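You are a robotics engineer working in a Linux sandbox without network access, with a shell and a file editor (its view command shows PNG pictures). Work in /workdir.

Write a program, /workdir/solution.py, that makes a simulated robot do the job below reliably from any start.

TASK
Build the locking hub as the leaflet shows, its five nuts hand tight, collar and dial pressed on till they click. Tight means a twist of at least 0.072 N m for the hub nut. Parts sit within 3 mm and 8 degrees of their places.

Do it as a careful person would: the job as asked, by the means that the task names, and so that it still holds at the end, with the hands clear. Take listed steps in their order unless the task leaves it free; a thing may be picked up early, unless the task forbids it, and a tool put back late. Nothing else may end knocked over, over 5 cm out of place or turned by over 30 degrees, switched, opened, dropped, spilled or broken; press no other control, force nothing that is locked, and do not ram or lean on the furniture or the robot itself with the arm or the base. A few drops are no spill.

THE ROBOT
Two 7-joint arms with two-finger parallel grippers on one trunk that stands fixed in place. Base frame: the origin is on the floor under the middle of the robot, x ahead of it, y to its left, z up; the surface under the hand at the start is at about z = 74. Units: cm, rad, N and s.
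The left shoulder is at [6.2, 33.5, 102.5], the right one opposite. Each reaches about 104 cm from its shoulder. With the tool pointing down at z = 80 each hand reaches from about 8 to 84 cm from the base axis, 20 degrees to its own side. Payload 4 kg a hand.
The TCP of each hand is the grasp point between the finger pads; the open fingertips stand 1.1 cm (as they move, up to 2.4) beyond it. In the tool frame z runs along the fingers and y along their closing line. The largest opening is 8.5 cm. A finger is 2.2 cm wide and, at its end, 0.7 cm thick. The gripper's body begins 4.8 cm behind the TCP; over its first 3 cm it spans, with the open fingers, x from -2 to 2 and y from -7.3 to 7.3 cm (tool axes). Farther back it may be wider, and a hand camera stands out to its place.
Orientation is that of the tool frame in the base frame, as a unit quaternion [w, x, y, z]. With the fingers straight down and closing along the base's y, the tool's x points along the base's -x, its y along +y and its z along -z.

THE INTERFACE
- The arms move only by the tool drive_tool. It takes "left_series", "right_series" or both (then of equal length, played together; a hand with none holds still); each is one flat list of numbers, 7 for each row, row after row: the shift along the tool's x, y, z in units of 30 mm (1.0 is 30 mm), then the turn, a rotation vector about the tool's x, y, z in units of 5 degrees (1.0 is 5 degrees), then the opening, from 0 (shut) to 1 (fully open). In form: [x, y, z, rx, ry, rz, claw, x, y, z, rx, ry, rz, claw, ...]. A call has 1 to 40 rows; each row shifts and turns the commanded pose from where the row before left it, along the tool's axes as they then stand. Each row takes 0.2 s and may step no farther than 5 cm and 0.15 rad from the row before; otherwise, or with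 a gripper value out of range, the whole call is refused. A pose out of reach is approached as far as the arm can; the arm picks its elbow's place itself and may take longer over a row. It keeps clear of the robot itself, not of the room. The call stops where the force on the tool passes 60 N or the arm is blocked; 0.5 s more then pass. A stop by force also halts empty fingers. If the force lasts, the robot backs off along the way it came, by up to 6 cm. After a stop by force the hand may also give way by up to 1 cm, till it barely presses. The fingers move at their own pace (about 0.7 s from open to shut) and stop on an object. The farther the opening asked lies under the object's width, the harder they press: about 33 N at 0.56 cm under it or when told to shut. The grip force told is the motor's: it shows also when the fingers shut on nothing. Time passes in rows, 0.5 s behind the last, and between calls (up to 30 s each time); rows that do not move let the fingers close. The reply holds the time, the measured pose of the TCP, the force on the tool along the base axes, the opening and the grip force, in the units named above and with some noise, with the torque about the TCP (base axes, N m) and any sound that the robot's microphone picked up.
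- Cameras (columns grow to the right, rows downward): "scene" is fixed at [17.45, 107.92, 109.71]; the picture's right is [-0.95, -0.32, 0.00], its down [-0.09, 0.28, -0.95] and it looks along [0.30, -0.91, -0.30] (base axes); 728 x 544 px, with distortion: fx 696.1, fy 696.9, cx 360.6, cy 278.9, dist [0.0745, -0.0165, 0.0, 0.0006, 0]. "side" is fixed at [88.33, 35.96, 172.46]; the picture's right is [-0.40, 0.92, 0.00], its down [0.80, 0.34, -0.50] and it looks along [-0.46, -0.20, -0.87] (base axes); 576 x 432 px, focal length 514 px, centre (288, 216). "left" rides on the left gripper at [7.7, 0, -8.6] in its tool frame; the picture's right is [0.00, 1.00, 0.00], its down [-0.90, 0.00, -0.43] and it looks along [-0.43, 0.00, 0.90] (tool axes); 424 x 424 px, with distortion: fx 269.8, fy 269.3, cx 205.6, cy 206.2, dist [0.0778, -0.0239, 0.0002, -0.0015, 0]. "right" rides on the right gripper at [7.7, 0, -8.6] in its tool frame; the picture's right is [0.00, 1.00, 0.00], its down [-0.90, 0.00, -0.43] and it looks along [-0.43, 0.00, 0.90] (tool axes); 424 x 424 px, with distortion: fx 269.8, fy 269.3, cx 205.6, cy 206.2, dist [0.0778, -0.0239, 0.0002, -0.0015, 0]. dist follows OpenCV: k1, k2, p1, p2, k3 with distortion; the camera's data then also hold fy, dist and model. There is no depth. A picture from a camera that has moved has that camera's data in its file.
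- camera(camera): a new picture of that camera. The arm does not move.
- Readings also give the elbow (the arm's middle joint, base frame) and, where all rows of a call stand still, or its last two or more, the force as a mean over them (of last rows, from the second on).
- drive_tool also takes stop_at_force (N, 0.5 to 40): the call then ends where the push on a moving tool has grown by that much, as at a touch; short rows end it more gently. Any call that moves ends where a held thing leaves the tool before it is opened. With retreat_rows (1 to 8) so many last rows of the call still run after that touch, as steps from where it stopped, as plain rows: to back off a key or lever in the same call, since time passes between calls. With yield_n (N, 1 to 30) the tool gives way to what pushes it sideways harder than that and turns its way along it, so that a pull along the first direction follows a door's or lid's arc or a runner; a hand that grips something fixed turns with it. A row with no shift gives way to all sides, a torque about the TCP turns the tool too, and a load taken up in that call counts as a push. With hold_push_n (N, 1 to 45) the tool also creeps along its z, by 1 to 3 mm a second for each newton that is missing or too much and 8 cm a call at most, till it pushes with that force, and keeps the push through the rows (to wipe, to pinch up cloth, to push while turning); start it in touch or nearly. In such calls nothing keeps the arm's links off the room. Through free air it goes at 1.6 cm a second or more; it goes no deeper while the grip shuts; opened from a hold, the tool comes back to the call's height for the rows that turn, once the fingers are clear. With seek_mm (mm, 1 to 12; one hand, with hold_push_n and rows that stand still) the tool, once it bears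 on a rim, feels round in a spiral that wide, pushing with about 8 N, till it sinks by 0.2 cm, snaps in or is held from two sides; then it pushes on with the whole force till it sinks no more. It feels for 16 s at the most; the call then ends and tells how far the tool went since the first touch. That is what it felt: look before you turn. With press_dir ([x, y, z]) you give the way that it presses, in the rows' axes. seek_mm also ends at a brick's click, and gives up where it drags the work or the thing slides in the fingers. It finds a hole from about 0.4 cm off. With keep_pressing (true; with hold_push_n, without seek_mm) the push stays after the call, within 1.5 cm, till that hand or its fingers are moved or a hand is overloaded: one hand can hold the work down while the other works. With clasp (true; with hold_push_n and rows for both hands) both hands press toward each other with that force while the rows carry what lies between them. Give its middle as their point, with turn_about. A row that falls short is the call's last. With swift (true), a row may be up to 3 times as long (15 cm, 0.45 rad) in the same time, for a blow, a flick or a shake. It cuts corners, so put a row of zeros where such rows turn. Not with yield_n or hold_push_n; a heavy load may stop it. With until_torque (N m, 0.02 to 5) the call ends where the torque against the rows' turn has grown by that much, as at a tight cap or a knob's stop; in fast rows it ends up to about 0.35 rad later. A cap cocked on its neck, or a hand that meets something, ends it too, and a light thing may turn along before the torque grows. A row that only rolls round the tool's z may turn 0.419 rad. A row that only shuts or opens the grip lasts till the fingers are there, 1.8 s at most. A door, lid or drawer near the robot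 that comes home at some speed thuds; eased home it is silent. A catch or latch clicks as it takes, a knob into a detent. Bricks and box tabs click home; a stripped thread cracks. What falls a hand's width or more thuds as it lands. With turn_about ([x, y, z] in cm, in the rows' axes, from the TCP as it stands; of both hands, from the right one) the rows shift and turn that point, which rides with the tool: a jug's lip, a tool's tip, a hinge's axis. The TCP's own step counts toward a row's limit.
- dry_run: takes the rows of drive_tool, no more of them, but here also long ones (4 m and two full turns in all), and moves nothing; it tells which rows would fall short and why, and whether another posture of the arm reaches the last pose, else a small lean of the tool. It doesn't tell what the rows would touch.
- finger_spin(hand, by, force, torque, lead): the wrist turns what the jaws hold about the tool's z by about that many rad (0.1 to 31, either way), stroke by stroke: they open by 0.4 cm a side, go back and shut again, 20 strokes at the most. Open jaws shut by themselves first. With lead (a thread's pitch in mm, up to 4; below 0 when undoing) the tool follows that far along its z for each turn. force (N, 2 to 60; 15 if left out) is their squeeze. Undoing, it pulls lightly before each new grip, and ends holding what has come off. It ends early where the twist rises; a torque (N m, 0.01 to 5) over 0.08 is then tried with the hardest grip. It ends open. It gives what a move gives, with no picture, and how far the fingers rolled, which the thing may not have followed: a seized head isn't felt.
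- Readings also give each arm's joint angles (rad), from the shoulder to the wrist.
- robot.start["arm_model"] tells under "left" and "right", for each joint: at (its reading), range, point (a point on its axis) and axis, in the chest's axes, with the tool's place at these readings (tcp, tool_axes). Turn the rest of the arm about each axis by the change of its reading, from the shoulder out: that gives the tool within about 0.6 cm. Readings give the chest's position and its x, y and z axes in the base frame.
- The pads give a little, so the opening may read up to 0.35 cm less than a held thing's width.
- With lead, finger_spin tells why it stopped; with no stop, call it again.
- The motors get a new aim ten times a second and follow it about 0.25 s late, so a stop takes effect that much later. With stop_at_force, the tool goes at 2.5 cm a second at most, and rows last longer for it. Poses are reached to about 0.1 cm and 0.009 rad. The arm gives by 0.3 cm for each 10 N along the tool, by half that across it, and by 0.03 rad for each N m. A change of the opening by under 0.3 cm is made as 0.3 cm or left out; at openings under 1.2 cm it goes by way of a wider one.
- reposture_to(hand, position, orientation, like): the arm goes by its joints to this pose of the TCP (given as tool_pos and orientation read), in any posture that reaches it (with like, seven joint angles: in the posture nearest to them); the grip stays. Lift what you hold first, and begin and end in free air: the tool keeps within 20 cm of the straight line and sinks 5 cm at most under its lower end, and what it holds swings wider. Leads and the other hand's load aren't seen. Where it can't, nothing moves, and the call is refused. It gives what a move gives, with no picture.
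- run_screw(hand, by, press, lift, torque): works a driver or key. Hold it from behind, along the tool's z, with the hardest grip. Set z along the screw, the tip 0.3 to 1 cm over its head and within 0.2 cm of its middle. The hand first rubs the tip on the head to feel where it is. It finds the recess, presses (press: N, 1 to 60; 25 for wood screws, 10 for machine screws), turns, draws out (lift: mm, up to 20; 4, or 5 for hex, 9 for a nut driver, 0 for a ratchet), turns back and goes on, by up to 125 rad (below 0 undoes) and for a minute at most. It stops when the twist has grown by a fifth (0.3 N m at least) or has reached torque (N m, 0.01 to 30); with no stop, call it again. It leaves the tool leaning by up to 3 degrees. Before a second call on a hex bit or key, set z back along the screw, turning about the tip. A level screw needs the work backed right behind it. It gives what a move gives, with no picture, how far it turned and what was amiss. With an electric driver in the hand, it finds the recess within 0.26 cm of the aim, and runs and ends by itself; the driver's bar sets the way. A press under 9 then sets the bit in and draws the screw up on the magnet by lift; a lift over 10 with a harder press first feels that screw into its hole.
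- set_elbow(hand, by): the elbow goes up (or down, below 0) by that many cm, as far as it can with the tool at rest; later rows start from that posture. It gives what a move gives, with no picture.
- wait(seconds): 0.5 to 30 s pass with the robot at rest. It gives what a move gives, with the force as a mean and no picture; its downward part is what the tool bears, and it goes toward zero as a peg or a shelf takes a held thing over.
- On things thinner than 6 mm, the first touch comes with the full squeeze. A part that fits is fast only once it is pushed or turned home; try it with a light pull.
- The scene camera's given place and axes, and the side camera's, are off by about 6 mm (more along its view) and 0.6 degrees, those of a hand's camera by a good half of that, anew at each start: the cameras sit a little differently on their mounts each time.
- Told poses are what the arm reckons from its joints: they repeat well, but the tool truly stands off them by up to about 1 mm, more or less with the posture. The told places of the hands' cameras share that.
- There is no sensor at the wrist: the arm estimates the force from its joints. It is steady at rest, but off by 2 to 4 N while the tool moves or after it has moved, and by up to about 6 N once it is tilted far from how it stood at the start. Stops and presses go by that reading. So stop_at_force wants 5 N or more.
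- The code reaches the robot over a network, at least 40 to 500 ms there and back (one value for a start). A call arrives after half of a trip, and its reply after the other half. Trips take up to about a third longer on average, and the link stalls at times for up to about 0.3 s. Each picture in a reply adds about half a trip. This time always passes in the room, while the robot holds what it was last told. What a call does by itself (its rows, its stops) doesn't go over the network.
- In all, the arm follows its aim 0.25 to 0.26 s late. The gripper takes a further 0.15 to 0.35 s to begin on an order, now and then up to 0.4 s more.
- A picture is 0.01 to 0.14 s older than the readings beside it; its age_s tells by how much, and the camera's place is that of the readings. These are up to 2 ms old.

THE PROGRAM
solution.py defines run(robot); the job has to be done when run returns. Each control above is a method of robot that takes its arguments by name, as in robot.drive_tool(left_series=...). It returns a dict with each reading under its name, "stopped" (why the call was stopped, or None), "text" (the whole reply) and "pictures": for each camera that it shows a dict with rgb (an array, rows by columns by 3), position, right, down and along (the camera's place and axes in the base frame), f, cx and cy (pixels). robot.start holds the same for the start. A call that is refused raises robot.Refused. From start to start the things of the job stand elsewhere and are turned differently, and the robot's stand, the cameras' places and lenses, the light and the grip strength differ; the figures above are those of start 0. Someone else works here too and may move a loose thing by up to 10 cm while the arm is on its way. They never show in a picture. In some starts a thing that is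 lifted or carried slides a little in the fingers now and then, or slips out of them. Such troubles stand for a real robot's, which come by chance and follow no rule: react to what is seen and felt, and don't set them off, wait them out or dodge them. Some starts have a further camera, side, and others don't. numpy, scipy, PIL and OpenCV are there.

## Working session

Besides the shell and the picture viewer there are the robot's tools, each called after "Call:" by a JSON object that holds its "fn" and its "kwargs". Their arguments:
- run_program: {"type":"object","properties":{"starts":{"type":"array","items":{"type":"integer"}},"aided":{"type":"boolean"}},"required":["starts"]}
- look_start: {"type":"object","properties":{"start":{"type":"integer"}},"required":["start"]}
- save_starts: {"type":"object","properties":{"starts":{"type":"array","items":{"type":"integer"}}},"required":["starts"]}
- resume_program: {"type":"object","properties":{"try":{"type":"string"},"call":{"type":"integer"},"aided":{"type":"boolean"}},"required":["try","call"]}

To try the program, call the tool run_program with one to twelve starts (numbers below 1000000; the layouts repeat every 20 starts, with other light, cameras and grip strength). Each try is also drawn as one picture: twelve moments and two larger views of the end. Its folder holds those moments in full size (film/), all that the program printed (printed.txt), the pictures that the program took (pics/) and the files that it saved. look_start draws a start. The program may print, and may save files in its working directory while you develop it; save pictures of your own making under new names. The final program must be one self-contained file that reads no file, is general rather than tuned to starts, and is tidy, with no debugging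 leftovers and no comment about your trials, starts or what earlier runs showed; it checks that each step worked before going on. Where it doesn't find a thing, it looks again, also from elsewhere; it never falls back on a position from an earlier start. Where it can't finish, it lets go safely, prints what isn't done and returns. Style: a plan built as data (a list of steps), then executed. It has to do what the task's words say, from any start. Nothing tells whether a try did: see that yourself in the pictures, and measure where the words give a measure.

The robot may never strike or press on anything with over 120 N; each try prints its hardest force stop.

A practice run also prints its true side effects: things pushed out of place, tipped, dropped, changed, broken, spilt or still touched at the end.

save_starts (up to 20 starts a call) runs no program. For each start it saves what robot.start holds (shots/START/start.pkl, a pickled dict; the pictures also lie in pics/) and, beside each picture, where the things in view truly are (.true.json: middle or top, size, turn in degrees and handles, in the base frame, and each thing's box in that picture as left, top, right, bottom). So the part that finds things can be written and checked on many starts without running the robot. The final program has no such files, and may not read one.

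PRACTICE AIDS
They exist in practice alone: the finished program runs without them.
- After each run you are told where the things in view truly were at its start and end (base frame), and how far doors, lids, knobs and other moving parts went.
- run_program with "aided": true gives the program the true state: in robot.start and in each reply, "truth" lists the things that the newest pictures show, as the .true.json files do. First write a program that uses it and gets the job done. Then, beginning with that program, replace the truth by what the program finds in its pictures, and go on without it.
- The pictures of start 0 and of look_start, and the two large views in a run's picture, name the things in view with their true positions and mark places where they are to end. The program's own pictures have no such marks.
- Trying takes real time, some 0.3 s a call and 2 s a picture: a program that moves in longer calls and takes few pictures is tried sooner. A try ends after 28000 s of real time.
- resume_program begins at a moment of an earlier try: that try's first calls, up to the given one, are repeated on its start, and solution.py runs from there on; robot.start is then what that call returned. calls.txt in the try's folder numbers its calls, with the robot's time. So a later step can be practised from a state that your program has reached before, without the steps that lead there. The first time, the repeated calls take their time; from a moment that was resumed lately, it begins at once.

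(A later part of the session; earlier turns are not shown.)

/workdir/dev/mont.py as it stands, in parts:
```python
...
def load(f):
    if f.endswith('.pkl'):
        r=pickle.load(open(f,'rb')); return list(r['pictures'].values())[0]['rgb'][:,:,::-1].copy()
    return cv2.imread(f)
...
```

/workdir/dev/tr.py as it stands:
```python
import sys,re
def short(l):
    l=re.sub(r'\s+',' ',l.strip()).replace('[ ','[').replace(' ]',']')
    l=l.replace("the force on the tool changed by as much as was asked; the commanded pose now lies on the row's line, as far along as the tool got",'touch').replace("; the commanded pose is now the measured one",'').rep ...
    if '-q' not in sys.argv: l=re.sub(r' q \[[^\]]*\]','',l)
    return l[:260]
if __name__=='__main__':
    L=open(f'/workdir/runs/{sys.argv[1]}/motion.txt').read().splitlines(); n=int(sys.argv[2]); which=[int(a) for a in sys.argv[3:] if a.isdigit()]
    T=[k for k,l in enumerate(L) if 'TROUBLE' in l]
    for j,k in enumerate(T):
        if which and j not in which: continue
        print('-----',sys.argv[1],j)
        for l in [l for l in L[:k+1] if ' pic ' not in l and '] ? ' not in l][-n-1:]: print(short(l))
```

```bash
cd /workdir && python dev/tr.py 020_start91 7 3 -q | cut -c1-330; python dev/tr.py 020_start91 2 4 -q | cut -c1-330; python dev/tr.py 020_start92 4 2 -q | cut -c1-330; grep -A6 landing runs/020_start95/motion.txt | tail -24 | head -14 | sed 's/  */ /g' | cut -c1-260; python - <<'E'
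import pickle
d=pickle.load(open('/workdir/shots/0/start.pkl','rb'))
for j in d['arm_model']['left']['joints'] if 'joints' in d['arm_model']['left'] else [d['arm_model']['left']]: print(j)
print(d['arm_model']['left'].keys(), {k:v for k,v in d['arm_model']['left'].items() if k!='joints'})
E
```

```text
----- 020_start91 3
c234 t536.2 l pose [72.19 26.68 77.27 -0.136 -1.244 3.04] err [0.036 0.001 0.919 -0.006 -0.001 0.002] gap 5.43 F [-1.6, -1.7, -3.4] 41.3 q [0.585, 1.333, 0.679, 2.035, -0.024, -1.306, -0.709] {'stop_at_force': 7} | stopped in row 11 (left hand): touch
c235 t537.8 l pose [72.19 26.68 77.28 -0.128 -1.24 3.038] err [0.036 0.001 0.929 0.001 0.003 0.] gap 6.16 F [-1.7, -1.9, -3.0] 0.1 q [0.588, 1.33, 0.681, 2.035, -0.021, -1.295, -0.705] {} |
c236 t539.4 l pose [72.17 26.67 80.77 -0.132 -1.24 3.036] err [-0.02 -0.01 0.09 -0.004 0. -0.002] gap 6.16 F [-0.5, -1.3, -3.3] 0.1 q [0.593, 1.239, 0.705, 2.075, 0.037, -1.264, -0.7] {} |
c237 t545.5 l pose [72.96 25.42 86.94 -0.003 0.001 1.089] err [0.037 0.023 -0.098 -0.003 0.001 0.] gap 8.51 F [-0.5, -0.9, -0.6] 0.1 q [0.361, 1.131, 0.901, 0.719, 2.349, -1.522, -0.906] {} |
c239 t549.2 l pose [74.54 25.8 87.03 -0.004 0.001 2.49] err [0.051 0.056 -0.008 -0.004 0.001 0.001] gap 8.51 F [-0.5, -0.2, -1.5] 0.1 q [0.335, 1.204, 1.063, 0.588, 2.182, -1.62, -2.32] {} |
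c241 t552.6 l pose [74.37 26.73 87.02 0.004 0. 3.322] err [-0.043 -0.617 -0.018 0.004 0. -0.567] gap 8.51 F [0.3, 1.0, -0.7] 0.0 q [0.38, 1.347, 1.669, 0.618, 1.628, -1.808, -3.067] {} | left hand OOR: row 8 (row 8: joint 7 at its end ; short by 0.1 cm and 0.1
c243 t553.9 l pose [74.38 26.73 87.07 0.004 0. 3.322] err [1.559 -0.813 0.032 0.004 0. -1.967] gap 8.51 F [0.4, 0.9, -0.8] 0.2 q [0.38, 1.346, 1.667, 0.618, 1.628, -1.808, -3.067] {} | left hand OOR: row 1 (row 1: joint 7 at its end ; short by 0.0 cm and 0.105
## call 243 t 553.9 drive gear onto the shaft TROUBLE the left hand fell short
----- 020_start91 4
## call 243 t 553.9 drive gear onto the shaft TROUBLE the left hand fell short
c244 t554.8 l pose [74.22 26.63 87.93 0.004 -0.004 3.322] err [-0.16 -0.1 -4.07 0. -0.004 0.] gap 8.51 F [0.4, 0.6, -1.9] 0.1 q [0.384, 1.321, 1.62, 0.621, 1.682, -1.798, -3.065] {} | left hand OOR: row 1 (row 1: joint 7 at its end ; short by 0.7 cm and 0.0 ra
## call 244 t 554.8 drive gear onto the shaft TROUBLE the left hand fell short
----- 020_start92 2
c207 t468.2 r pose [54.94 -36.92 87.02 -0.002 0.001 -1.11] err [-0. -0.032 -0.034 -0.002 0.001 -0.006] gap 8.51 F [-0.1, 0.6, -0.1] 0.0 q [0.201, 0.634, 0.445, 1.623, 2.827, -0.958, -0.759] {} |
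c209 t471.4 r pose [56.56 -37.27 87.03 0.004 -0.001 -2.505] err [0.059 -0.011 -0.024 0.004 -0.001 -0.001] gap 8.51 F [-0.8, 0.7, 0.5] 0.0 q [0.414, 0.768, 0.867, 1.571, 2.503, -1.107, -1.894] {} |
c211 t474.5 r pose [56.35 -38.79 86.99 0.002 -0.005 -3.902] err [-0.05 0.07 -0.064 0.002 -0.005 0.002] gap 8.51 F [-0.2, 0.2, -0.7] 0.0 q [0.529, 0.932, 1.23, 1.583, 2.231, -1.29, -3.058] {} |
c213 t476.6 r pose [56.08 -38.82 86.99 -0. 0. -4.164] err [1.275 0.213 -0.064 -0. 0. 1.141] gap 8.51 F [-1.1, 2.0, 0.1] 0.0 q [0.518, 1.508, 2.035, 1.588, 1.648, -2.033, -3.061] {} | right hand OOR: row 3 (row 3: joint 6, 7 at its end ; short by 0.1 cm and 0.0
## call 213 t 476.6 drive gear onto the shaft TROUBLE the right hand fell short
--
# [141] landing [55.995 34.824 77.138 -0.796 -0.964 2.451] [56.352 34.544 76.624 0.922 1.098 5.038]
c380 t914.1 l pose [55.3 32.91 81.63 0.443 -0.013 1.546] err [ 0.04 -0.02 0.043 0. 0. 0.001] gap 5.6 F [-3.7, 0.4, -3.3] 32.0 q [0.923, 1.152, 1.293, 1.653, -0.749, 1.045, 2.04] {} | 
c381 t919.0 l pose [55.99 34.93 81.76 -0.792 -0.965 2.455] err [-0.005 0.106 -0.027 0.004 -0.001 0.004] gap 5.6 F [-2.1, 0.6, -4.5] 31.9 q [-0.209, 1.166, 0.586, 2.176, -1.948, 1.789, 3.053] {} | 
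c382 t920.9 l pose [55.98 34.77 78.64 -0.795 -0.963 2.453] err [-0.015 -0.054 0.002 0.001 0.001 0.001] gap 5.6 F [-0.9, 0.0, -1.9] 32.1 q [-0.166, 1.279, 0.627, 2.145, -2.012, 1.873, 3.06] {'stop_at_force': 8} | 
c383 t923.9 l pose [55.99 34.76 77.22 -0.796 -0.965 2.452] err [-0.005 -0.064 0.882 -0. -0.001 0.001] gap 5.6 F [-2.8, 1.3, -0.5] 31.7 q [-0.145, 1.335, 0.649, 2.126, -2.049, 1.918, 3.054] {'stop_at_force': 7} | stopped in row 11 (left hand): the force on the 
c384 t925.1 l pose [55.99 34.76 77.22 -0.796 -0.965 2.452] err [-0.005 -0.064 0.882 -0. -0.001 0.001] gap 6.31 F [-2.8, 1.3, -0.5] 0.0 q [-0.145, 1.335, 0.649, 2.126, -2.049, 1.918, 3.054] {} | 
c385 t926.6 l pose [55.94 34.83 80.62 -0.796 -0.965 2.452] err [-0.05 0.07 0. 0. 0. 0. ] gap 6.31 F [-0.6, 0.3, -1.7] 0.0 q [-0.176, 1.22, 0.625, 2.168, -1.979, 1.848, 3.051] {} | 
--
# [155] landing [54.354 39.38 77.227 -0.705 -1.032 2.543] [54.807 38.988 76.618 0.834 1.183 0.861]
c424 t1026.9 l pose [60.78 29.27 81.65 0.441 -0.051 1.475] err [-0.07 0.04 -0.047 0. 0. 0. ] gap 5.47 F [-2.5, 0.2, -3.9] 31.3 q [0.361, 0.86, 0.099, 1.414, 0.433, 1.0, 1.112] {} | 
c425 t1032.0 l pose [54.33 39.32 82.03 -0.694 -1.03 2.542] err [-0.024 -0.06 0.135 0.011 0.002 -0. ] gap 5.47 F [-1.4, 0.4, -3.9] 31.4 q [-1.485, 1.529, -1.058, 2.175, 0.939, -0.178, 0.855] {} | 
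c426 t1034.0 l pose [54.36 39.34 78.65 -0.7 -1.036 2.543] err [ 0.006 -0.04 -0.077 0.005 -0.004 0.001] gap 5.47 F [-1.6, 0.9, -3.3] 31.7 q [-1.494, 1.627, -1.025, 2.133, 0.995, -0.164, 0.89] {'stop_at_force': 8} | 
c427 t1036.8 l pose [54.42 39.37 77.22 -0.709 -1.039 2.544] err [ 0.066 -0.01 0.793 -0.004 -0.006 0.002] gap 5.4 F [-2.7, -0.9, -2.9] 29.3 q [-1.511, 1.689, -1.031, 2.105, 1.035, -0.126, 0.899] {'stop_at_force': 7} | stopped in row 10 (left hand): the force on
{'at': [0.28606, 0.38188, -0.40003, 1.30394, 0.14643, 1.48423, 2.46877], 'range': [[-3.05433, 3.05433], [-2.19911, 2.19911], [-3.05433, 3.05433], [0.03491, 2.53073], [-3.05433, 3.05433], [-2.04204, 2.04204], [-3.05433, 3.05433]], 'point': [[6.0, 33.0, -12.84], [6.15, 33.52, 0.0], [13.85, 31.92, 19.52], [20.99, 29.2, 39.14], [36.85, 15.77, 37.43], [45.09, 9.18, 36.51], [45.08, 9.17, 19.77]], 'axis': [[0.0, 0.0, -1.0], [0.2821, 0.9594, 0.0], [0.3576, -0.1051, 0.9279], [0.6065, 0.7817, -0.1451], [0.7793, -0.6207, -0.0865], [0.623, 0.7822, 0.0003], [0.0002, 0.0002, -1.0]], 'slides': [False, False, False, False, False, False, False], 'tcp': [45.09, 9.18, 5.56], 'tool_axes': [[-1.0, -0.0003, -0.0002], [-0.0003, 1.0, 0.0002], [0.0002, 0.0002, -1.0]]}
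dict_keys(['at', 'range', 'point', 'axis', 'slides', 'tcp', 'tool_axes']) {'at': [0.28606, 0.38188, -0.40003, 1.30394, 0.14643, 1.48423, 2.46877], 'range': [[-3.05433, 3.05433], [-2.19911, 2.19911], [-3.05433, 3.05433], [0.03491, 2.53073], [-3.05433, 3.05433], [-2.04204, 2.04204], [-3.05433, 3.05433]], 'point': [[6.0, 33.0, -12.84], [6.15, 33.52, 0.0], [13.85, 31.92, 19.52], [20.99, 29.2, 39.14], [36.85, 15.77, 37.43], [45.09, 9.18, 36.51], [45.08, 9.17, 19.77]], 'axis': [[0.0, 0.0, -1.0], [0.2821, 0.9594, 0.0], [0.3576, -0.1051, 0.9279], [0.6065, 0.7817, -0.1451], [0.7793, -0.6207, -0.0865], [0.623, 0.7822, 0.0003], [0.0002, 0.0002, -1.0]], 'slides': [False, False, False, False, False, False, False], 'tcp': [45.09, 9.18, 5.56], 'tool_axes': [[-1.0, -0.0003, -0.0002], [-0.0003, 1.0, 0.0002], [0.0002, 0.0002, -1.0]]}
```

```bash
cd /workdir && wc -l src/* && cat src/00_head* src/10_geometry* src/20_models*
```

```text
   17 src/00_head.py
  195 src/10_geometry.py
  157 src/20_models.py
  182 src/30_vision.py
  141 src/35_search.py
  149 src/36_lost.py
  110 src/40_hand.py
  169 src/45_bench.py
  438 src/50_job.py
 1558 total
import copy
import functools
import itertools
import math
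from dataclasses import dataclass

import cv2
import numpy as np
from scipy.ndimage import maximum_filter1d
from scipy.spatial.transform import Rotation

TABLE = 74.0        # cm
PLAY = 1.3          # cm that the fingers open beyond a part's width to take it
NUT_TORQUE = 0.2    # N m
ATTEMPTS = 5


# ----------------------------------------------------------------------------- geometry

def turn(vector):
    return Rotation.from_rotvec(vector).as_matrix()


def turn_z(angle):
    return turn([0.0, 0.0, angle])


def wrap(angle, period=2 * math.pi):
    return (angle + period / 2) % period - period / 2


def polar(radius, angle):
    return np.stack([radius * np.cos(angle), radius * np.sin(angle)], -1)


def length(vector):
    return float(np.linalg.norm(vector))


def make_pose(xy, z=TABLE, yaw=0.0):
    """A pose is x, y, z of a thing's foot, its leans about x and y, and its yaw."""
    return np.array([xy[0], xy[1], z, 0.0, 0.0, yaw])


def axes_of(pose):
    return turn([pose[3], pose[4], 0.0]) @ turn_z(pose[5])


def to_world(pose, points):
    return np.asarray(points) @ axes_of(pose).T + pose[:3]


def to_local(pose, points):
    return (np.asarray(points) - pose[:3]) @ axes_of(pose)


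def pose_from(position, axes):
    x, y, z = axes[:, 2]
    lean = polar(math.atan2(math.hypot(x, y), z), math.atan2(x, -y))
    flat = turn([*lean, 0.0]).T @ axes
    return np.r_[position, lean, math.atan2(flat[1, 0], flat[0, 0])]


def compose(pose, inner):
    """The pose of something whose pose within `pose` is `inner`."""
    whole = pose_from(to_world(pose, inner[:3]), axes_of(pose) @ axes_of(inner))
    whole[5] = pose[5] + inner[5] + wrap(whole[5] - pose[5] - inner[5])
    return whole


def invert(pose):
    inverse = pose_from(to_local(pose, np.zeros(3)), axes_of(pose).T)
    inverse[5] = wrap(inverse[5] + pose[5]) - pose[5]
    return inverse


def raised(pose, height):
    return pose + [0, 0, height, 0, 0, 0]


def lean_of(pose):
    return length(pose[3:5])


def spun(pose, angle):
    return pose + [0, 0, 0, 0, 0, angle]


def leaning(pose, angle):
    """Turned about its own y axis."""
    return compose(pose, np.array([0.0, 0.0, 0.0, 0.0, angle, 0.0]))


def square(half_side, step):
    line = np.arange(-round(half_side / step), round(half_side / step) + 1) * step
    return np.stack(np.meshgrid(line, line, indexing="ij"), -1)


def with_z(xy, z):
    xy = np.asarray(xy, float)
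    return np.concatenate([xy, np.broadcast_to(z, xy.shape[:-1])[..., None]], -1)


class Solid:
    def distance(self, points):
        """About how far points lie outside it."""
        return np.maximum(self.margin(points[:, :2]), np.maximum(points[:, 2] - self.z1, self.z0 - points[:, 2]))

    def showing(self, edges):
        twin = copy.copy(self)
        twin.edges = edges
        return twin


class Tube(Solid):
    """An upright cylinder, with a bore if one is given. `edges` names the ones that show well:
    t top rim, i top of the bore, b bottom rim, j bottom of the bore, s sides."""

    def __init__(self, radius, z0, z1, bore=0.0, at=(0.0, 0.0), edges="tibs"):
        self.radius, self.z0, self.z1, self.bore = radius, z0, z1, bore
        self.at, self.edges = np.array(at, float), edges

    def moved(self, xy, z):
        return Tube(self.radius, self.z0 + z, self.z1 + z, self.bore, self.at + xy, self.edges)

    def outline(self, eye, spacing):
        """Points on the edges and the edges' directions there."""
        rims = {"t": (self.radius, self.z1), "b": (self.radius, self.z0),
                "i": (self.bore, self.z1), "j": (self.bore, self.z0)}
        for key, (radius, z) in rims.items():
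            if key in self.edges and radius > 0:
                angle = np.linspace(0, 2 * math.pi, max(12, int(2 * math.pi * radius / spacing)), False)
                yield with_z(self.at + polar(radius, angle), z), with_z(polar(1.0, angle + math.pi / 2), 0.0)
        away = eye[:2] - self.at
        if "s" in self.edges and length(away) > 1.5 * self.radius:
            z = np.arange(self.z0 + spacing, self.z1 - spacing / 2, 2 * spacing)
            for side in (-1, 1):
                angle = math.atan2(away[1], away[0]) + side * math.acos(self.radius / length(away))
                foot = np.tile(self.at + polar(self.radius, angle), (len(z), 1))
                yield with_z(foot, z), np.tile([0.0, 0.0, 1.0], (len(z), 1))

    def hides(self, points, eye, skin=0.012):
        ray = eye - points
        rise = np.where(np.abs(ray[:, 2]) < 1e-6, 1e-6, ray[:, 2])
        low, high = (np.clip((z - points[:, 2]) / rise, 0, 1) for z in (self.z0 + skin, self.z1 - skin))
        enter, leave = np.where(rise > 0, (low, high), (high, low))
        start, flat = points[:, :2] - self.at, ray[:, :2]
        nearest = np.clip(-(start * flat).sum(1) / ((flat * flat).sum(1) + 1e-9), enter, leave)
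        near, first, last = (np.hypot(*(start + t[:, None] * flat).T) for t in (nearest, enter, leave))
        return (leave > enter) & (near < self.radius - skin) & (np.maximum(first, last) > self.bore + skin)

    def hull(self):
        rim = self.at + polar(self.radius, np.linspace(0, 2 * math.pi, 24, False))
        return np.r_[with_z(rim, self.z0), with_z(rim, self.z1)]

    def margin(self, xy):
        radius = np.hypot(xy[..., 0] - self.at[0], xy[..., 1] - self.at[1])
        return np.maximum(radius - self.radius, self.bore - radius) if self.bore else radius - self.radius


class Block(Solid):
    """An upright prism over a convex polygon whose corners run anticlockwise."""

    def __init__(self, corners, z0, z1, edges="tbs"):
        self.corners, self.z0, self.z1, self.edges = np.array(corners, float), z0, z1, edges
        self.sides = np.roll(self.corners, -1, 0) - self.corners
        self.normals = self.sides[:, ::-1] * [1, -1] / np.hypot(*self.sides.T)[:, None]
        self.offsets = (self.normals * self.corners).sum(1)

    def moved(self, xy, z):
        """Its turn at the new place is not known, so its edges no longer count."""
        return Block(self.corners + xy, self.z0 + z, self.z1 + z, "")

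    def outline(self, eye, spacing):
        for corner, side in zip(self.corners, self.sides):
            count = max(2, int(length(side) / spacing))
            along = corner + side * ((np.arange(count) + 0.5) / count)[:, None]
            for key, z in (("t", self.z1), ("b", self.z0)):
                if key in self.edges:
                    yield with_z(along, z), with_z(np.tile(side / length(side), (count, 1)), 0.0)
            if "s" in self.edges:
                z = np.arange(self.z0 + spacing, self.z1 - spacing / 2, 2 * spacing)
                yield with_z(np.tile(corner, (len(z), 1)), z), np.tile([0.0, 0.0, 1.0], (len(z), 1))

    def hides(self, points, eye, skin=0.012):
        normals = np.r_[with_z(self.normals, 0.0), [[0, 0, 1], [0, 0, -1]]]
        room = np.r_[self.offsets, self.z1, -self.z0] - skin - points @ normals.T
        rate = (eye - points) @ normals.T
        cross = room / np.where(np.abs(rate) < 1e-9, 1e-9, rate)
        enter = np.where(rate < 0, cross, 0).max(1)
        leave = np.where(rate >= 0, cross, 1).min(1)
        return leave > np.maximum(enter, 0)

    def hull(self):
        return np.r_[with_z(self.corners, self.z0), with_z(self.corners, self.z1)]

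    def margin(self, xy):
        return (xy @ self.normals.T - self.offsets).max(-1)


def edges_seen(solids, eye, spacing):
    """Points on the edges that the solids do not hide from the eye, and the edges' directions there."""
    pieces = [piece for solid in solids for piece in solid.outline(eye, spacing)]
    points, along = (np.concatenate(column) for column in zip(*pieces))
    seen = ~np.any([solid.hides(points, eye) for solid in solids], 0)
    return points[seen], along[seen]


def rectangle(half_x, half_y):
    return [(half_x, half_y), (-half_x, half_y), (-half_x, -half_y), (half_x, -half_y)]


# ----------------------------------------------------------------------------- the hand's shape

FULL_GAP, WRIST = 8.5, 30.95
TOOL_IN_HAND = np.diag([-1.0, 1.0, -1.0])
CAMERA_PLACE = np.array([7.7, 0.0, -8.6])
CAMERA_AXES = turn([0.0, -0.4455, 0.0]) @ turn_z(math.pi / 2)


def fingertip(gap):
    """How far the fingertips stand beyond the TCP at this opening."""
    return math.sqrt(5.715 ** 2 - (gap / 2 - 0.49) ** 2) - 3.26


def hand_boxes(gap):
    """The fingers, their links and the gripper's body, as x, y and z ranges in tool axes."""
    tip, inner = fingertip(gap), gap / 2
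    boxes = [((-3.0, 3.0), (-3.8, 3.8), (-7.8, -6.0))]
    for x, y0, y1, z0, z1 in ((1.1, inner, inner + 0.75, tip - 3.8, tip),
                              (0.8, inner + 0.7, inner + 1.5, tip - 3.8, tip - 0.9),
                              (1.4, inner + 0.4, inner + 3.0, tip - 6.0, tip - 3.6),
                              (2.0, max(inner - 1.0, 0.0), inner + 3.2, -7.8, tip - 4.2)):
        boxes += [((-x, x), (y0, y1), (z0, z1)), ((-x, x), (-y1, -y0), (z0, z1))]
    return boxes


@functools.cache
def hand_surface(gap):
    """Points on the lower and side faces of the hand, the wrist and the camera, in the hand's frame."""
    knuckles = [((-1.6, 1.6), (-y, y), (-9.0, fingertip(gap) - back))
                for y, back in ((5.0 + gap / 4, 5.4), (6.0 + gap / 6, 6.4), (6.7 + gap / 12, 7.4))]
    behind = [((-4.6, 4.6), (-4.6, 4.6), (-30.0, -12.0)), ((3.0, 11.0), (-2.6, 2.6), (-13.0, -6.8))]
    points = []
    for box in hand_boxes(gap) + knuckles + behind:
        xs, ys, zs = (np.linspace(a, b, min(int((b - a) / step), 16) + 2) for (a, b), step in zip(box, (0.5, 0.5, 1.5)))
        points += [*itertools.product(xs, ys, zs[-1:]), *itertools.product(xs[[0, -1]], ys, zs[:-1])]
    return np.array(points) @ TOOL_IN_HAND


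# ----------------------------------------------------------------------------- the things (cm)

FIFTH = 2 * math.pi / 5
STUDS = polar(4.42, FIFTH * np.arange(5))
FLANGE, SHAFT_TOP, STUD_TOP = 5.2, 9.1, 11.08
PITCH = 1.25  # mm

HUB = ([Block(rectangle(8.53, 8.53), 0.0, 0.8, "t"), Tube(7.84, 0.8, 2.24, edges="t"),
        Tube(5.42, 2.24, FLANGE, edges="t"), Tube(1.4, FLANGE, SHAFT_TOP - 0.15, edges="s"),
        Tube(1.24, SHAFT_TOP - 0.15, SHAFT_TOP, edges="t")]
       + [Tube(0.37, FLANGE, STUD_TOP - 0.15, at=at, edges="bs") for at in STUDS]
       + [Tube(0.27, STUD_TOP - 0.15, STUD_TOP, at=at, edges="t") for at in STUDS]
       + [Tube(0.46, 2.24, 4.4, at=-at * 7.02 / 4.42, edges="t") for at in STUDS]
       + [Tube(0.79, 0.8, 0.93, at=at, edges="t") for at in rectangle(7.23, 7.23)])


RACK_TOP = 3.0
SPACER_POSTS, WASHER_POST = [(-5.0, -3.2), (0.0, -3.2), (5.0, -3.2), (-6.2, 3.0), (-1.8, 3.0)], (4.4, 2.8)
RACK = ([Block(rectangle(8.45, 5.95), 0.0, 1.6, "tb"), Tube(2.0, 1.6, RACK_TOP, at=WASHER_POST, edges=""),
         Tube(1.25, RACK_TOP, 3.55, at=WASHER_POST, edges="t")]
        + [Tube(0.65, 1.6, RACK_TOP, at=at, edges="") for at in SPACER_POSTS]
        + [Tube(0.32, RACK_TOP, 3.6, at=at, edges="t") for at in SPACER_POSTS])


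def leaflet_stand(half_width):
    """Steps that enclose the board, which leans back from its bottom edge on the y axis."""
    return [Block(np.array([(22.0, 1), (x, 1), (x, -1), (22.0, -1)]) * [1, half_width], 0.0, 1.9 * (x + 1.5), "")
            for x in np.arange(0.0, 16.0, 1.5)]


def stud_holes(z):
    return [Tube(0.44, z, z, at=at, edges="t") for at in STUDS]


@dataclass(frozen=True, eq=False)
class Part:
    name: str
    solids: list
    colours: tuple
    face: tuple             # inner radius, outer radius and height of the ring that it shows from above
    period: float           # the turn after which it looks the same; 0 if it is round
    width: float            # between the pads
    grip: tuple             # x and y of its axis and its yaw in the hand's frame; fingertips' height over its foot
    heights: tuple          # of its foot over the table: where it meets its mate, is let go, and is seated
    pressed: tuple = None   # the fingers' gap and the height over its foot at which they press it home

    def hull(self):
        return np.concatenate([solid.hull() for solid in self.solids])

    def wire(self):
        """Its solids with the edges that show from any side; the gear's teeth leave no clean rim."""
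        return self.solids if self is GEAR else [solid.showing("tibjs") if solid.z1 > solid.z0 else solid for solid in self.solids]

    def filling(self):
        """Points all through it."""
        plane = square(self.radius, self.radius / 12).reshape(-1, 2)
        grid = np.concatenate([with_z(plane, z) for z in np.linspace(0, self.height, 9)])
        return grid[np.min([solid.distance(grid) for solid in self.solids], 0) <= 1e-6]

    @property
    def height(self):
        return self.hull[:, 2].max()

    @property
    def radius(self):
        return self.hull[:, 0].max()

    @property
    def reversible(self):
        return self not in (GEAR, COVER, NUT, DIAL)

    def middle(self, pose):
        return to_world(pose, [0.0, 0.0, self.filling[:, 2].mean()])

    def tilt(self, pose):
        return min(lean_of(pose), math.pi - lean_of(pose)) if self.reversible else lean_of(pose)


WASHER = Part("thrust washer", [Tube(2.6, 0.0, 0.4, 1.47, edges="tib")],
              ("copper",), (1.5, 2.6, 0.4), 0.0, 5.2, (0.55, 0.0, 0.0, -0.2), (SHAFT_TOP, FLANGE + 1.7, FLANGE))
GEAR = Part("drive gear", [Tube(2.65, 0.0, 1.0, 1.47, edges="j"), Tube(1.945, 1.0, 2.4, 1.47, edges="tib")],
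            ("grey",), (1.5, 2.7, 1.2), 0.0, 3.9, (0.55, 0.0, 0.0, 1.2), (SHAFT_TOP, FLANGE + 0.55, FLANGE + 0.4))
RING = Part("clutch ring", [Tube(3.2, 0.0, 1.4, 2.06, edges="tibj")],
            ("brass", "wood"), (2.1, 3.2, 1.4), 0.0, 6.4, (0.55, 0.0, 0.0, 0.3), (FLANGE + 2.8, FLANGE + 1.55, FLANGE + 1.4))
COLLAR = Part("retaining collar", [Tube(1.9, 0.0, 0.8, 1.48, edges="tibj")],
              ("grey",), (1.5, 1.9, 0.6), 0.0, 3.8, (0.0, 0.0, 0.0, 0.2), (SHAFT_TOP, FLANGE + 3.05, FLANGE + 2.8), (3.1, 0.8))
BODY = Part("hub body", [Tube(5.4, 0.0, 3.4, 3.4, edges="tib")] + stud_holes(3.4),
            ("grey",), (3.4, 5.4, 3.4), FIFTH, 2.18, (0.0, 4.31, math.pi / 2, 1.6), (STUD_TOP, FLANGE + 1.4, FLANGE))
COVER = Part("hub cover", [Tube(5.38, 0.0, 1.2, 2.22, edges="tibj")] + stud_holes(1.2),
             ("grey",), (2.2, 5.4, 1.2), FIFTH, 3.45, (0.0, 3.655, math.pi / 2, 0.2), (STUD_TOP, FLANGE + 3.85, FLANGE + 3.4))
SPACER = Part("stud spacer", [Tube(0.84, 0.0, 0.5, 0.465, edges="tib")],
              ("brass", "wood"), (0.0, 0.85, 0.4), 0.0, 1.68, (0.0, 0.0, 0.0, -0.15), (STUD_TOP, FLANGE + 4.95, FLANGE + 4.6))
NUT = Part("hub nut", [Tube(0.8, 0.0, 0.2, 0.39, edges="bj"), Tube(0.39, 1.3, 1.3, edges="t"),
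                       Block(polar(0.75, np.arange(6) * math.pi / 3), 0.2, 1.3, "ts")],
           ("grey",), (0.0, 0.75, 0.8), math.pi / 3, 1.3, (0.0, 0.0, 0.0, 0.35), (STUD_TOP, STUD_TOP, FLANGE + 5.1))
DIAL = Part("hub dial", [Tube(2.15, 0.0, 0.6, edges=""), Tube(2.57, 0.6, 1.0, edges="t"),
                     Block(rectangle(2.06, 0.45), 1.0, 3.05, "ts")],
            ("red",), (0.0, 2.55, 1.0), math.pi, 0.9, (0.0, 0.0, 0.0, 1.15), (FLANGE + 4.6, FLANGE + 4.15, FLANGE + 4.0), (1.8, 1.0))
STOCK = {BODY: 1, COVER: 1, RING: 1, DIAL: 1, COLLAR: 1, GEAR: 1, WASHER: 1, NUT: 5, SPACER: 5}


@dataclass(eq=False)
class Thing:
    solids: list
    pose: np.ndarray
    part: Part = None
    trust: float = 1.0
    post: tuple = None

    def room(self, points):
        """How far each of its solids lies from the nearest of these points; far ones are left out."""
        local = to_local(self.pose, points)
        local = local[local[:, 2] < max(solid.z1 for solid in self.solids) + 1.5]
        return [solid.distance(local).min() for solid in self.solids] if len(local) else []
```

```bash
cd /workdir && cat src/30_vision* src/35_search*
```

```text
# ----------------------------------------------------------------------------- pictures

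# log(green / red) and log(green / blue), less the mat's
COLOURS = {"mat": (0.0, 0.0), "grey": (-0.21, -0.12), "brass": (-0.40, 0.38), "wood": (-0.48, 0.2),
           "copper": (-0.71, 0.36), "red": (-1.0, -0.08)}
NOT_MAT = tuple(COLOURS)[1:]


class Picture:
    """A hand camera's picture, taken with the TCP at `tool_place` and the fingers `gap` apart.
    `mount` is that hand's correction of the camera's nominal pose."""

    def __init__(self, shot, tool_place, gap, mount):
        self.rgb = np.asarray(shot["rgb"], np.float32)
        grey = self.rgb.mean(-1, keepdims=True)
        self.soft = cv2.GaussianBlur(grey + 2.5 * (self.rgb - grey), (0, 0), 0.7)  # hues count more than shadows
        told = np.stack([shot["right"], shot["down"], shot["along"]], 1)
        self.told_axes = Rotation.from_matrix(told).as_matrix()
        self.focal = np.array([shot["f"], shot.get("fy", shot["f"])], float)
        self.centre = np.array([shot["cx"], shot["cy"]], float)
        self.dist = np.array(shot.get("dist", np.zeros(5)), float)
        self.mount = mount
        self.tool_axes = self.told_axes @ CAMERA_AXES.T
        self.tool_place = np.array(tool_place, float)
        self.told_place = self.tool_place + self.tool_axes @ CAMERA_PLACE
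        self.clear = np.full(self.rgb.shape[:2], 255, np.uint8)
        corners = np.array([list(itertools.product(*box)) for box in hand_boxes(gap)])
        self.cover(corners @ self.tool_axes.T + self.tool_place, 5 if mount.any() else 35)
        self.past_hand, self.labels, self.screens = self.clear, {}, []

    def camera(self, mount=None):
        mount = self.mount if mount is None else mount
        return self.told_place + self.told_axes @ mount[:3], self.told_axes @ turn(mount[3:])

    def project(self, points, mount=None):
        place, axes = self.camera(mount)
        seen = (points - place) @ axes
        depth = np.maximum(seen[..., 2], 0.5)
        x, y = np.clip(seen[..., 0] / depth, -1.3, 1.3), np.clip(seen[..., 1] / depth, -1.3, 1.3)
        k1, k2, p1, p2, k3 = self.dist
        r2 = x * x + y * y
        radial = 1 + r2 * (k1 + r2 * (k2 + r2 * k3))
        u = x * radial + 2 * p1 * x * y + p2 * (r2 + 2 * x * x)
        v = y * radial + p1 * (r2 + 2 * y * y) + 2 * p2 * x * y
        return np.stack([u, v], -1) * self.focal + self.centre

    def cover(self, hulls, margin):
        """Takes the pixels that these convex bodies cover out of use."""
        mask = np.full(self.rgb.shape[:2], 255, np.uint8)
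        for hull in hulls:
            cv2.fillConvexPoly(mask, cv2.convexHull(np.round(self.project(hull)).astype(np.int32)), 0)
        self.clear = self.clear & cv2.erode(mask, np.ones((margin, margin), np.uint8))

    def without(self, solids, pose, margin=5):
        rest = copy.copy(self)
        rest.cover([to_world(pose, solid.hull()) for solid in solids], margin)
        return rest

    def behind(self, solids, pose):
        """The same picture, in which edges that these solids hide are not looked for."""
        rest = copy.copy(self)
        rest.screens = self.screens + [(solids, pose)]
        return rest

    def within(self, pose):
        """The same picture, for things whose poses are given within another pose."""
        rest = copy.copy(self)
        rest.told_place, rest.told_axes = to_local(pose, self.told_place), axes_of(pose).T @ self.told_axes
        rest.screens = [(solids, compose(invert(pose), frame)) for solids, frame in self.screens]
        return rest

    def tint(self, *kinds):
        """1 where a pixel's colour is of one of these kinds, else 0."""
        if not self.labels:
            level = np.log(cv2.GaussianBlur(self.rgb, (0, 0), 1.0) + 12)
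            chroma = level[..., 1:2] - level[..., [0, 2]]
            some = chroma[self.past_hand > 0][::7]
            mat = np.median(some[some[:, 0] >= np.percentile(some[:, 0], 80)], 0)
            for _ in range(3):
                mat = np.median(some[np.linalg.norm(some - mat, axis=1) < 0.1], 0)
            nearest = np.argmin([np.linalg.norm(chroma - mat - colour, axis=-1) for colour in COLOURS.values()], 0)
            self.labels.update({kind: nearest == k for k, kind in enumerate(COLOURS)})
        return np.any([self.labels[kind] for kind in kinds], 0).astype(np.float32)

    def sample(self, image, pixels, mode=cv2.INTER_LINEAR):
        flat = pixels.reshape(-1, 2).astype(np.float32)
        grid = np.pad(flat, ((0, 1024 - len(flat) % 1024), (0, 0))).reshape(-1, 1024, 2)
        values = cv2.remap(image, grid, None, mode).reshape(-1, *image.shape[2:])
        return values[:len(flat)].reshape(*pixels.shape[:-1], *image.shape[2:])

    def shows(self, pixels):
        inside = ((pixels > 4) & (pixels < np.array(self.rgb.shape[1::-1]) - 5)).all(-1)
        return inside & (self.sample(self.clear, pixels, cv2.INTER_NEAREST) > 0)

    def edges(self, solids, pose, pitch=2.0):
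        """The model's edge points that are in view, with their pixels and normals in the picture."""
        eye = to_local(pose, self.camera()[0])
        points, along = edges_seen(solids, eye, pitch * length(eye) / self.focal[0])
        places = to_world(pose, points)
        pixels = self.project(places)
        keep = self.shows(pixels)
        for screen, frame in self.screens:
            local, eye = to_local(frame, places), to_local(frame, self.camera()[0])
            for solid in screen:
                keep &= ~solid.hides(local, eye)
        points, pixels = points[keep], pixels[keep]
        run = self.project(to_world(pose, points + 0.01 * along[keep])) - pixels
        normals = run[:, ::-1] * [1, -1] / (np.hypot(*run.T)[:, None] + 1e-9)
        return points, pixels, normals

    def contrast(self, pixels, normals):
        """Colour change across an edge, per pixel and relative to the brightness there."""
        one, other = (self.sample(self.soft, pixels + side * 0.6 * normals) for side in (-1, 1))
        return np.linalg.norm(one - other, axis=-1) / (1.2 * ((one + other).mean(-1) / 2 + 40))

    def match(self, solids, pose, reach):
        """For each model edge point, the picture's edge within `reach` pixels, and its weight."""
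        points, pixels, normals = self.edges(solids, pose)
        steps = np.arange(-reach - 0.5, reach + 0.51, 0.5)
        profile = self.contrast(pixels[:, None] + steps[:, None] * normals[:, None], normals[:, None])
        before, middle, after = profile[:, :-2], profile[:, 1:-1], profile[:, 2:]
        peaks = (middle >= before) & (middle > after)
        merit = peaks * np.sqrt(middle) * np.exp(-0.7 * (steps[1:-1] / reach) ** 2)
        best = np.arange(len(points)), merit.argmax(1)
        bend = np.minimum((before - 2 * middle + after)[best], -1e-6)
        offset = steps[1:-1][best[1]] + np.clip(0.25 * (before - after)[best] / bend, -0.3, 0.3)
        weight = peaks[best] * np.clip((middle[best] - 0.03) / 0.12, 0, 1)
        return points, pixels + offset[:, None] * normals, normals, weight


def scan(picture, solids, pose, span, step, yaws=(0.0,), count=1):
    """The `count` distinct shifts and turns of a pose that lay the model's edges best on the picture's."""
    shifts = with_z(square(span, step).reshape(-1, 2), 0.0)
    scores = np.zeros((len(yaws), len(shifts)))
    for k, yaw in enumerate(yaws):
        turned = spun(pose, yaw)
        points, _, normals = picture.edges(solids, turned, pitch=4.0)
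        if len(points) >= 8:
            contrast = picture.contrast(picture.project(to_world(turned, points) + shifts[:, None]), normals)
            scores[k] = (contrast / (contrast + 0.12)).mean(1)
    found = []
    for _ in range(count):
        k, best = np.unravel_index(scores.argmax(), scores.shape)
        found.append(spun(pose, yaws[k]) + np.r_[shifts[best], 0, 0, 0])
        scores[:, np.linalg.norm(shifts - shifts[best], axis=1) < 3 * step] = -1.0
    return found


def fit(pictures, solids, pose, spread, mount_spread=None, reaches=(4.0, 2.5, 1.5, 1.5)):
    """Fits a pose to the edges in the pictures. `spread` tells how far each of its six numbers may
    be off (0: fixed). With `mount_spread` the camera's mount is fitted too, in place.
    Returns the pose and the share of the model's edges that were found where they belong."""
    mount = pictures[0].mount
    spread = np.r_[spread, np.zeros(6) if mount_spread is None else mount_spread]
    free = np.flatnonzero(spread)
    prior = np.r_[pose, np.zeros(6)]
    state = np.r_[pose, mount]
    share = 0.0
    for reach in reaches:
        matches = [picture.match(solids, state[:6], reach) for picture in pictures]
        weight = np.concatenate([match[3] for match in matches])
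        if len(weight) < 12:
            return state[:6], 0.0

        def misses(x):
            return np.concatenate([((picture.project(to_world(x[:6], points), x[6:]) - found) * normals).sum(1)
                                   for picture, (points, found, normals, _) in zip(pictures, matches)])

        miss = misses(state)
        slopes = np.stack([(misses(state + 1e-4 * np.eye(12)[k]) - miss) / 1e-4 for k in free], 1)
        change = np.zeros(len(free))
        for _ in range(6):
            robust = 0.3 * weight / (1 + ((miss + slopes @ change) / (0.3 * reach)) ** 2)
            normal = slopes.T @ (slopes * robust[:, None]) + np.diag(spread[free] ** -2.0)
            change = -np.linalg.solve(normal, slopes.T @ (robust * miss) + (state - prior)[free] / spread[free] ** 2)
        state[free] += change
        if mount_spread is not None:
            mount[:] = state[6:]
        share = float(np.mean(np.minimum(3 * weight, 1) * (np.abs(miss + slopes @ change) < 0.9)))
    return state[:6], share


# ----------------------------------------------------------------------------- finding things

CELL = 0.25
GRID = np.stack(np.meshgrid(np.arange(12.0, 92.0, CELL), np.arange(-68.0, 68.0, CELL), indexing="ij"), -1)


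def cells(points):
    """The row and column of each point in a top view."""
    return np.clip(np.round((points[:, :2] - GRID[0, 0]) / CELL).astype(int), 0, np.array(GRID.shape[:2]) - 1)


def masked(pictures, things):
    for thing in things:
        pictures = [picture.without(thing.solids, thing.pose) for picture in pictures]
    return pictures


def top_view(pictures, z, colours):
    """The share of the pictures that show these colours on a level plane z over the table, nearer
    ones counting more; NaN where none shows the plane."""
    plane = with_z(GRID, TABLE + z).astype(np.float32)
    total, count = np.zeros((2, *GRID.shape[:2]), np.float32)
    for picture in pictures:
        pixels = picture.project(plane)
        weight = picture.shows(pixels) * (np.square(plane - picture.camera()[0]).sum(-1) / 1e3) ** -2
        total += weight * picture.sample(picture.tint(*colours), pixels)
        count += weight
    return np.where(count > 0, total / np.maximum(count, 1e-9), np.nan)


def patches(mask):
    """The connected patches of a top view, as arrays of points, the largest first."""
    count, labels = cv2.connectedComponents(mask.astype(np.uint8))
    return sorted((GRID[labels == k].astype(np.float32) for k in range(1, count)), key=len, reverse=True)


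def ring_mean(view, inner, outer, least=0.6):
    """For each cell, the view's mean between two radii around it; NaN where too little is seen."""
    radius = np.linalg.norm(square(outer, CELL), axis=-1)
    kernel = ((radius >= inner) & (radius <= outer)).astype(np.float32)
    total, seen = (cv2.filter2D(image, -1, kernel / kernel.sum(), borderType=cv2.BORDER_CONSTANT)
                   for image in (np.nan_to_num(view), np.isfinite(view).astype(np.float32)))
    return np.where(seen > least, total / np.maximum(seen, least), np.nan)


def peaks(score, least, apart, most):
    score = np.nan_to_num(score, nan=-1.0)
    for _ in range(most):
        best = np.unravel_index(score.argmax(), score.shape)
        if score[best] < least:
            return
        yield GRID[best], score[best]
        score[np.linalg.norm(GRID - GRID[best], axis=-1) < apart] = -1.0


def best_views(pictures, solids, pose, count):
    """The pictures that show most of a model's edges."""
    ranked = sorted(((len(picture.edges(solids, pose, 4.0)[0]), k) for k, picture in enumerate(pictures)), reverse=True)
    return [pictures[k] for points, k in ranked[:count] if points >= max(8, ranked[0][0] / 2)]


def search_hub(pictures):
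    view = top_view(pictures, 1.0, NOT_MAT)
    score = ring_mean(view, 0.0, 8.0) - 0.5 * ring_mean(view, 11.0, 13.5)
    found = []
    for xy, _ in peaks(score, 0.6, 6.0, 6):
        pose = make_pose(xy)
        picture = best_views(pictures, HUB, pose, 1)[0]
        pose, = scan(picture, [solid for solid in HUB[1:] if not solid.at.any()], pose, 4.0, 0.25)
        pose, = scan(picture, HUB, pose, 0.5, 0.25, np.arange(-math.pi, math.pi, 0.05))
        found.append(fit([picture], HUB, pose, [1, 1, 0.5, 0, 0, 0.1]))
    pose, share = max(found, key=lambda each: each[1], default=(None, 0.0))
    return make_pose(pose[:2], TABLE, pose[5]) if share > 0.5 else None


def search_leaflet(pictures, hub):
    """The stand's bottom edge is the longest side of the largest patch behind the hub that faces the robot."""
    behind = (GRID[..., 0] > hub[0] + 5) & (np.abs(GRID[..., 1] - hub[1]) < 42)
    covered = behind & (top_view(pictures, 0.0, NOT_MAT) > 0.6)
    covered = cv2.morphologyEx(covered.astype(np.uint8), cv2.MORPH_OPEN, np.ones((13, 13), np.uint8))
    for patch in patches(covered)[:1]:
        corners = cv2.approxPolyDP(cv2.convexHull(patch), 0.8, True)[:, 0]
        sides = [(b[1] - a[1], a, b) for b, a in zip(corners, np.roll(corners, -1, 0))]
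        _, a, b = max(sides, key=lambda side: side[0] - 0.5 * (side[1][0] + side[2][0]))
        if length(b - a) > 20:
            pose = make_pose((a + b) / 2, TABLE, math.atan2(a[0] - b[0], b[1] - a[1]))
            local = to_local(pose, with_z(patch, TABLE))
            edge = local[local[:, 0] < 2.0, 1]
            return Thing(leaflet_stand(np.ptp(edge) / 2 + 1.0), compose(pose, make_pose((0.0, (edge.min() + edge.max()) / 2), 0.0)))
    return None


def locate(part, pictures, guess, span, spread=(0.5, 0.5, 0.08, 0.0, 0.0)):
    """The pose of a part within `span` of a guess, and the share of its edges that bear it out."""
    fits = [(guess, 0.0)]
    yaws = np.arange(-part.period / 2, part.period / 2 + 0.01, 0.08)
    for picture in best_views(pictures, part.solids, guess, 2):
        starts = scan(picture, part.solids, guess, span, 0.08, yaws, 3) + scan(picture, part.solids, guess, 0, 1, yaws)
        fits += [fit([picture], part.solids, start, [*spread, 0.2 * bool(part.period)], reaches=(2.5, 1.5, 1.5))
                 for start in starts]
    return max(fits, key=lambda each: each[1])


def search_rack(pictures, posts, last):
    """The wooden rack and the parts on these of its posts. It is turned much as it was when `last` seen,
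    or else the way in which the parts are seen best."""
    for patch in patches(top_view(pictures, 1.6, ("wood", "brass", "copper")) > 0.5):
        middle, sides, angle = cv2.minAreaRect(patch)
        if 15 < max(sides) < 22 and 10 < min(sides) < 16:
            pose = make_pose(middle, TABLE, math.radians(angle) + (sides[0] < sides[1]) * math.pi / 2)
            picture = best_views(pictures, RACK, pose, 1)[0]
            pose, = scan(picture, RACK[:1], pose, 0.8, 0.16, np.arange(-0.06, 0.07, 0.03))
            pose, _ = fit([picture], RACK[:1], pose, [1, 1, 0, 0, 0, 0.1])
            ways = []
            for rack in (pose, spun(pose, math.pi)):
                if last is None or abs(wrap(rack[5] - last.pose[5])) <= math.pi / 2:
                    ways.append([Thing(RACK, rack)])
                    for post, part in posts.items():
                        at, share = locate(part, pictures, compose(rack, make_pose(post, RACK_TOP)), 0.32)
                        ways[-1].append(Thing(part.solids, at, part, (1 + share) / 2, post))
            dbg('rack', *[np.array([thing.trust for thing in way]) for way in ways])  #DEV
            return [thing for thing in max(ways, key=lambda way: sum(thing.trust for thing in way)) if thing.trust > 0.68]
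    return []


def search_part(part, pictures, most, mat):
    """Up to `most` parts of one kind that stand on the mat, of which `mat` is the outline in a top view."""
    inner, outer, z = part.face
    view = top_view(pictures, z, part.colours)
    score = ring_mean(view, inner, outer) - ring_mean(view, outer + 0.4, outer + 1.0, 0.3)
    if inner:
        score -= 0.5 * np.nan_to_num(ring_mean(view, 0.0, inner - 0.5))
    found = []
    for xy, likeness in peaks(score * mat, 0.3, outer + 0.8, most + 3):
        pose, share = locate(part, pictures, make_pose(xy), 0.4 + 0.15 * outer)
        dbg("?", part.name, xy, likeness, pose, share)  #DEV
        if share > 0.45:
            found.append(Thing(part.solids, pose, part, (2 * likeness + share) / 3))
    return sorted(found, key=lambda thing: -thing.trust)[:most]
```

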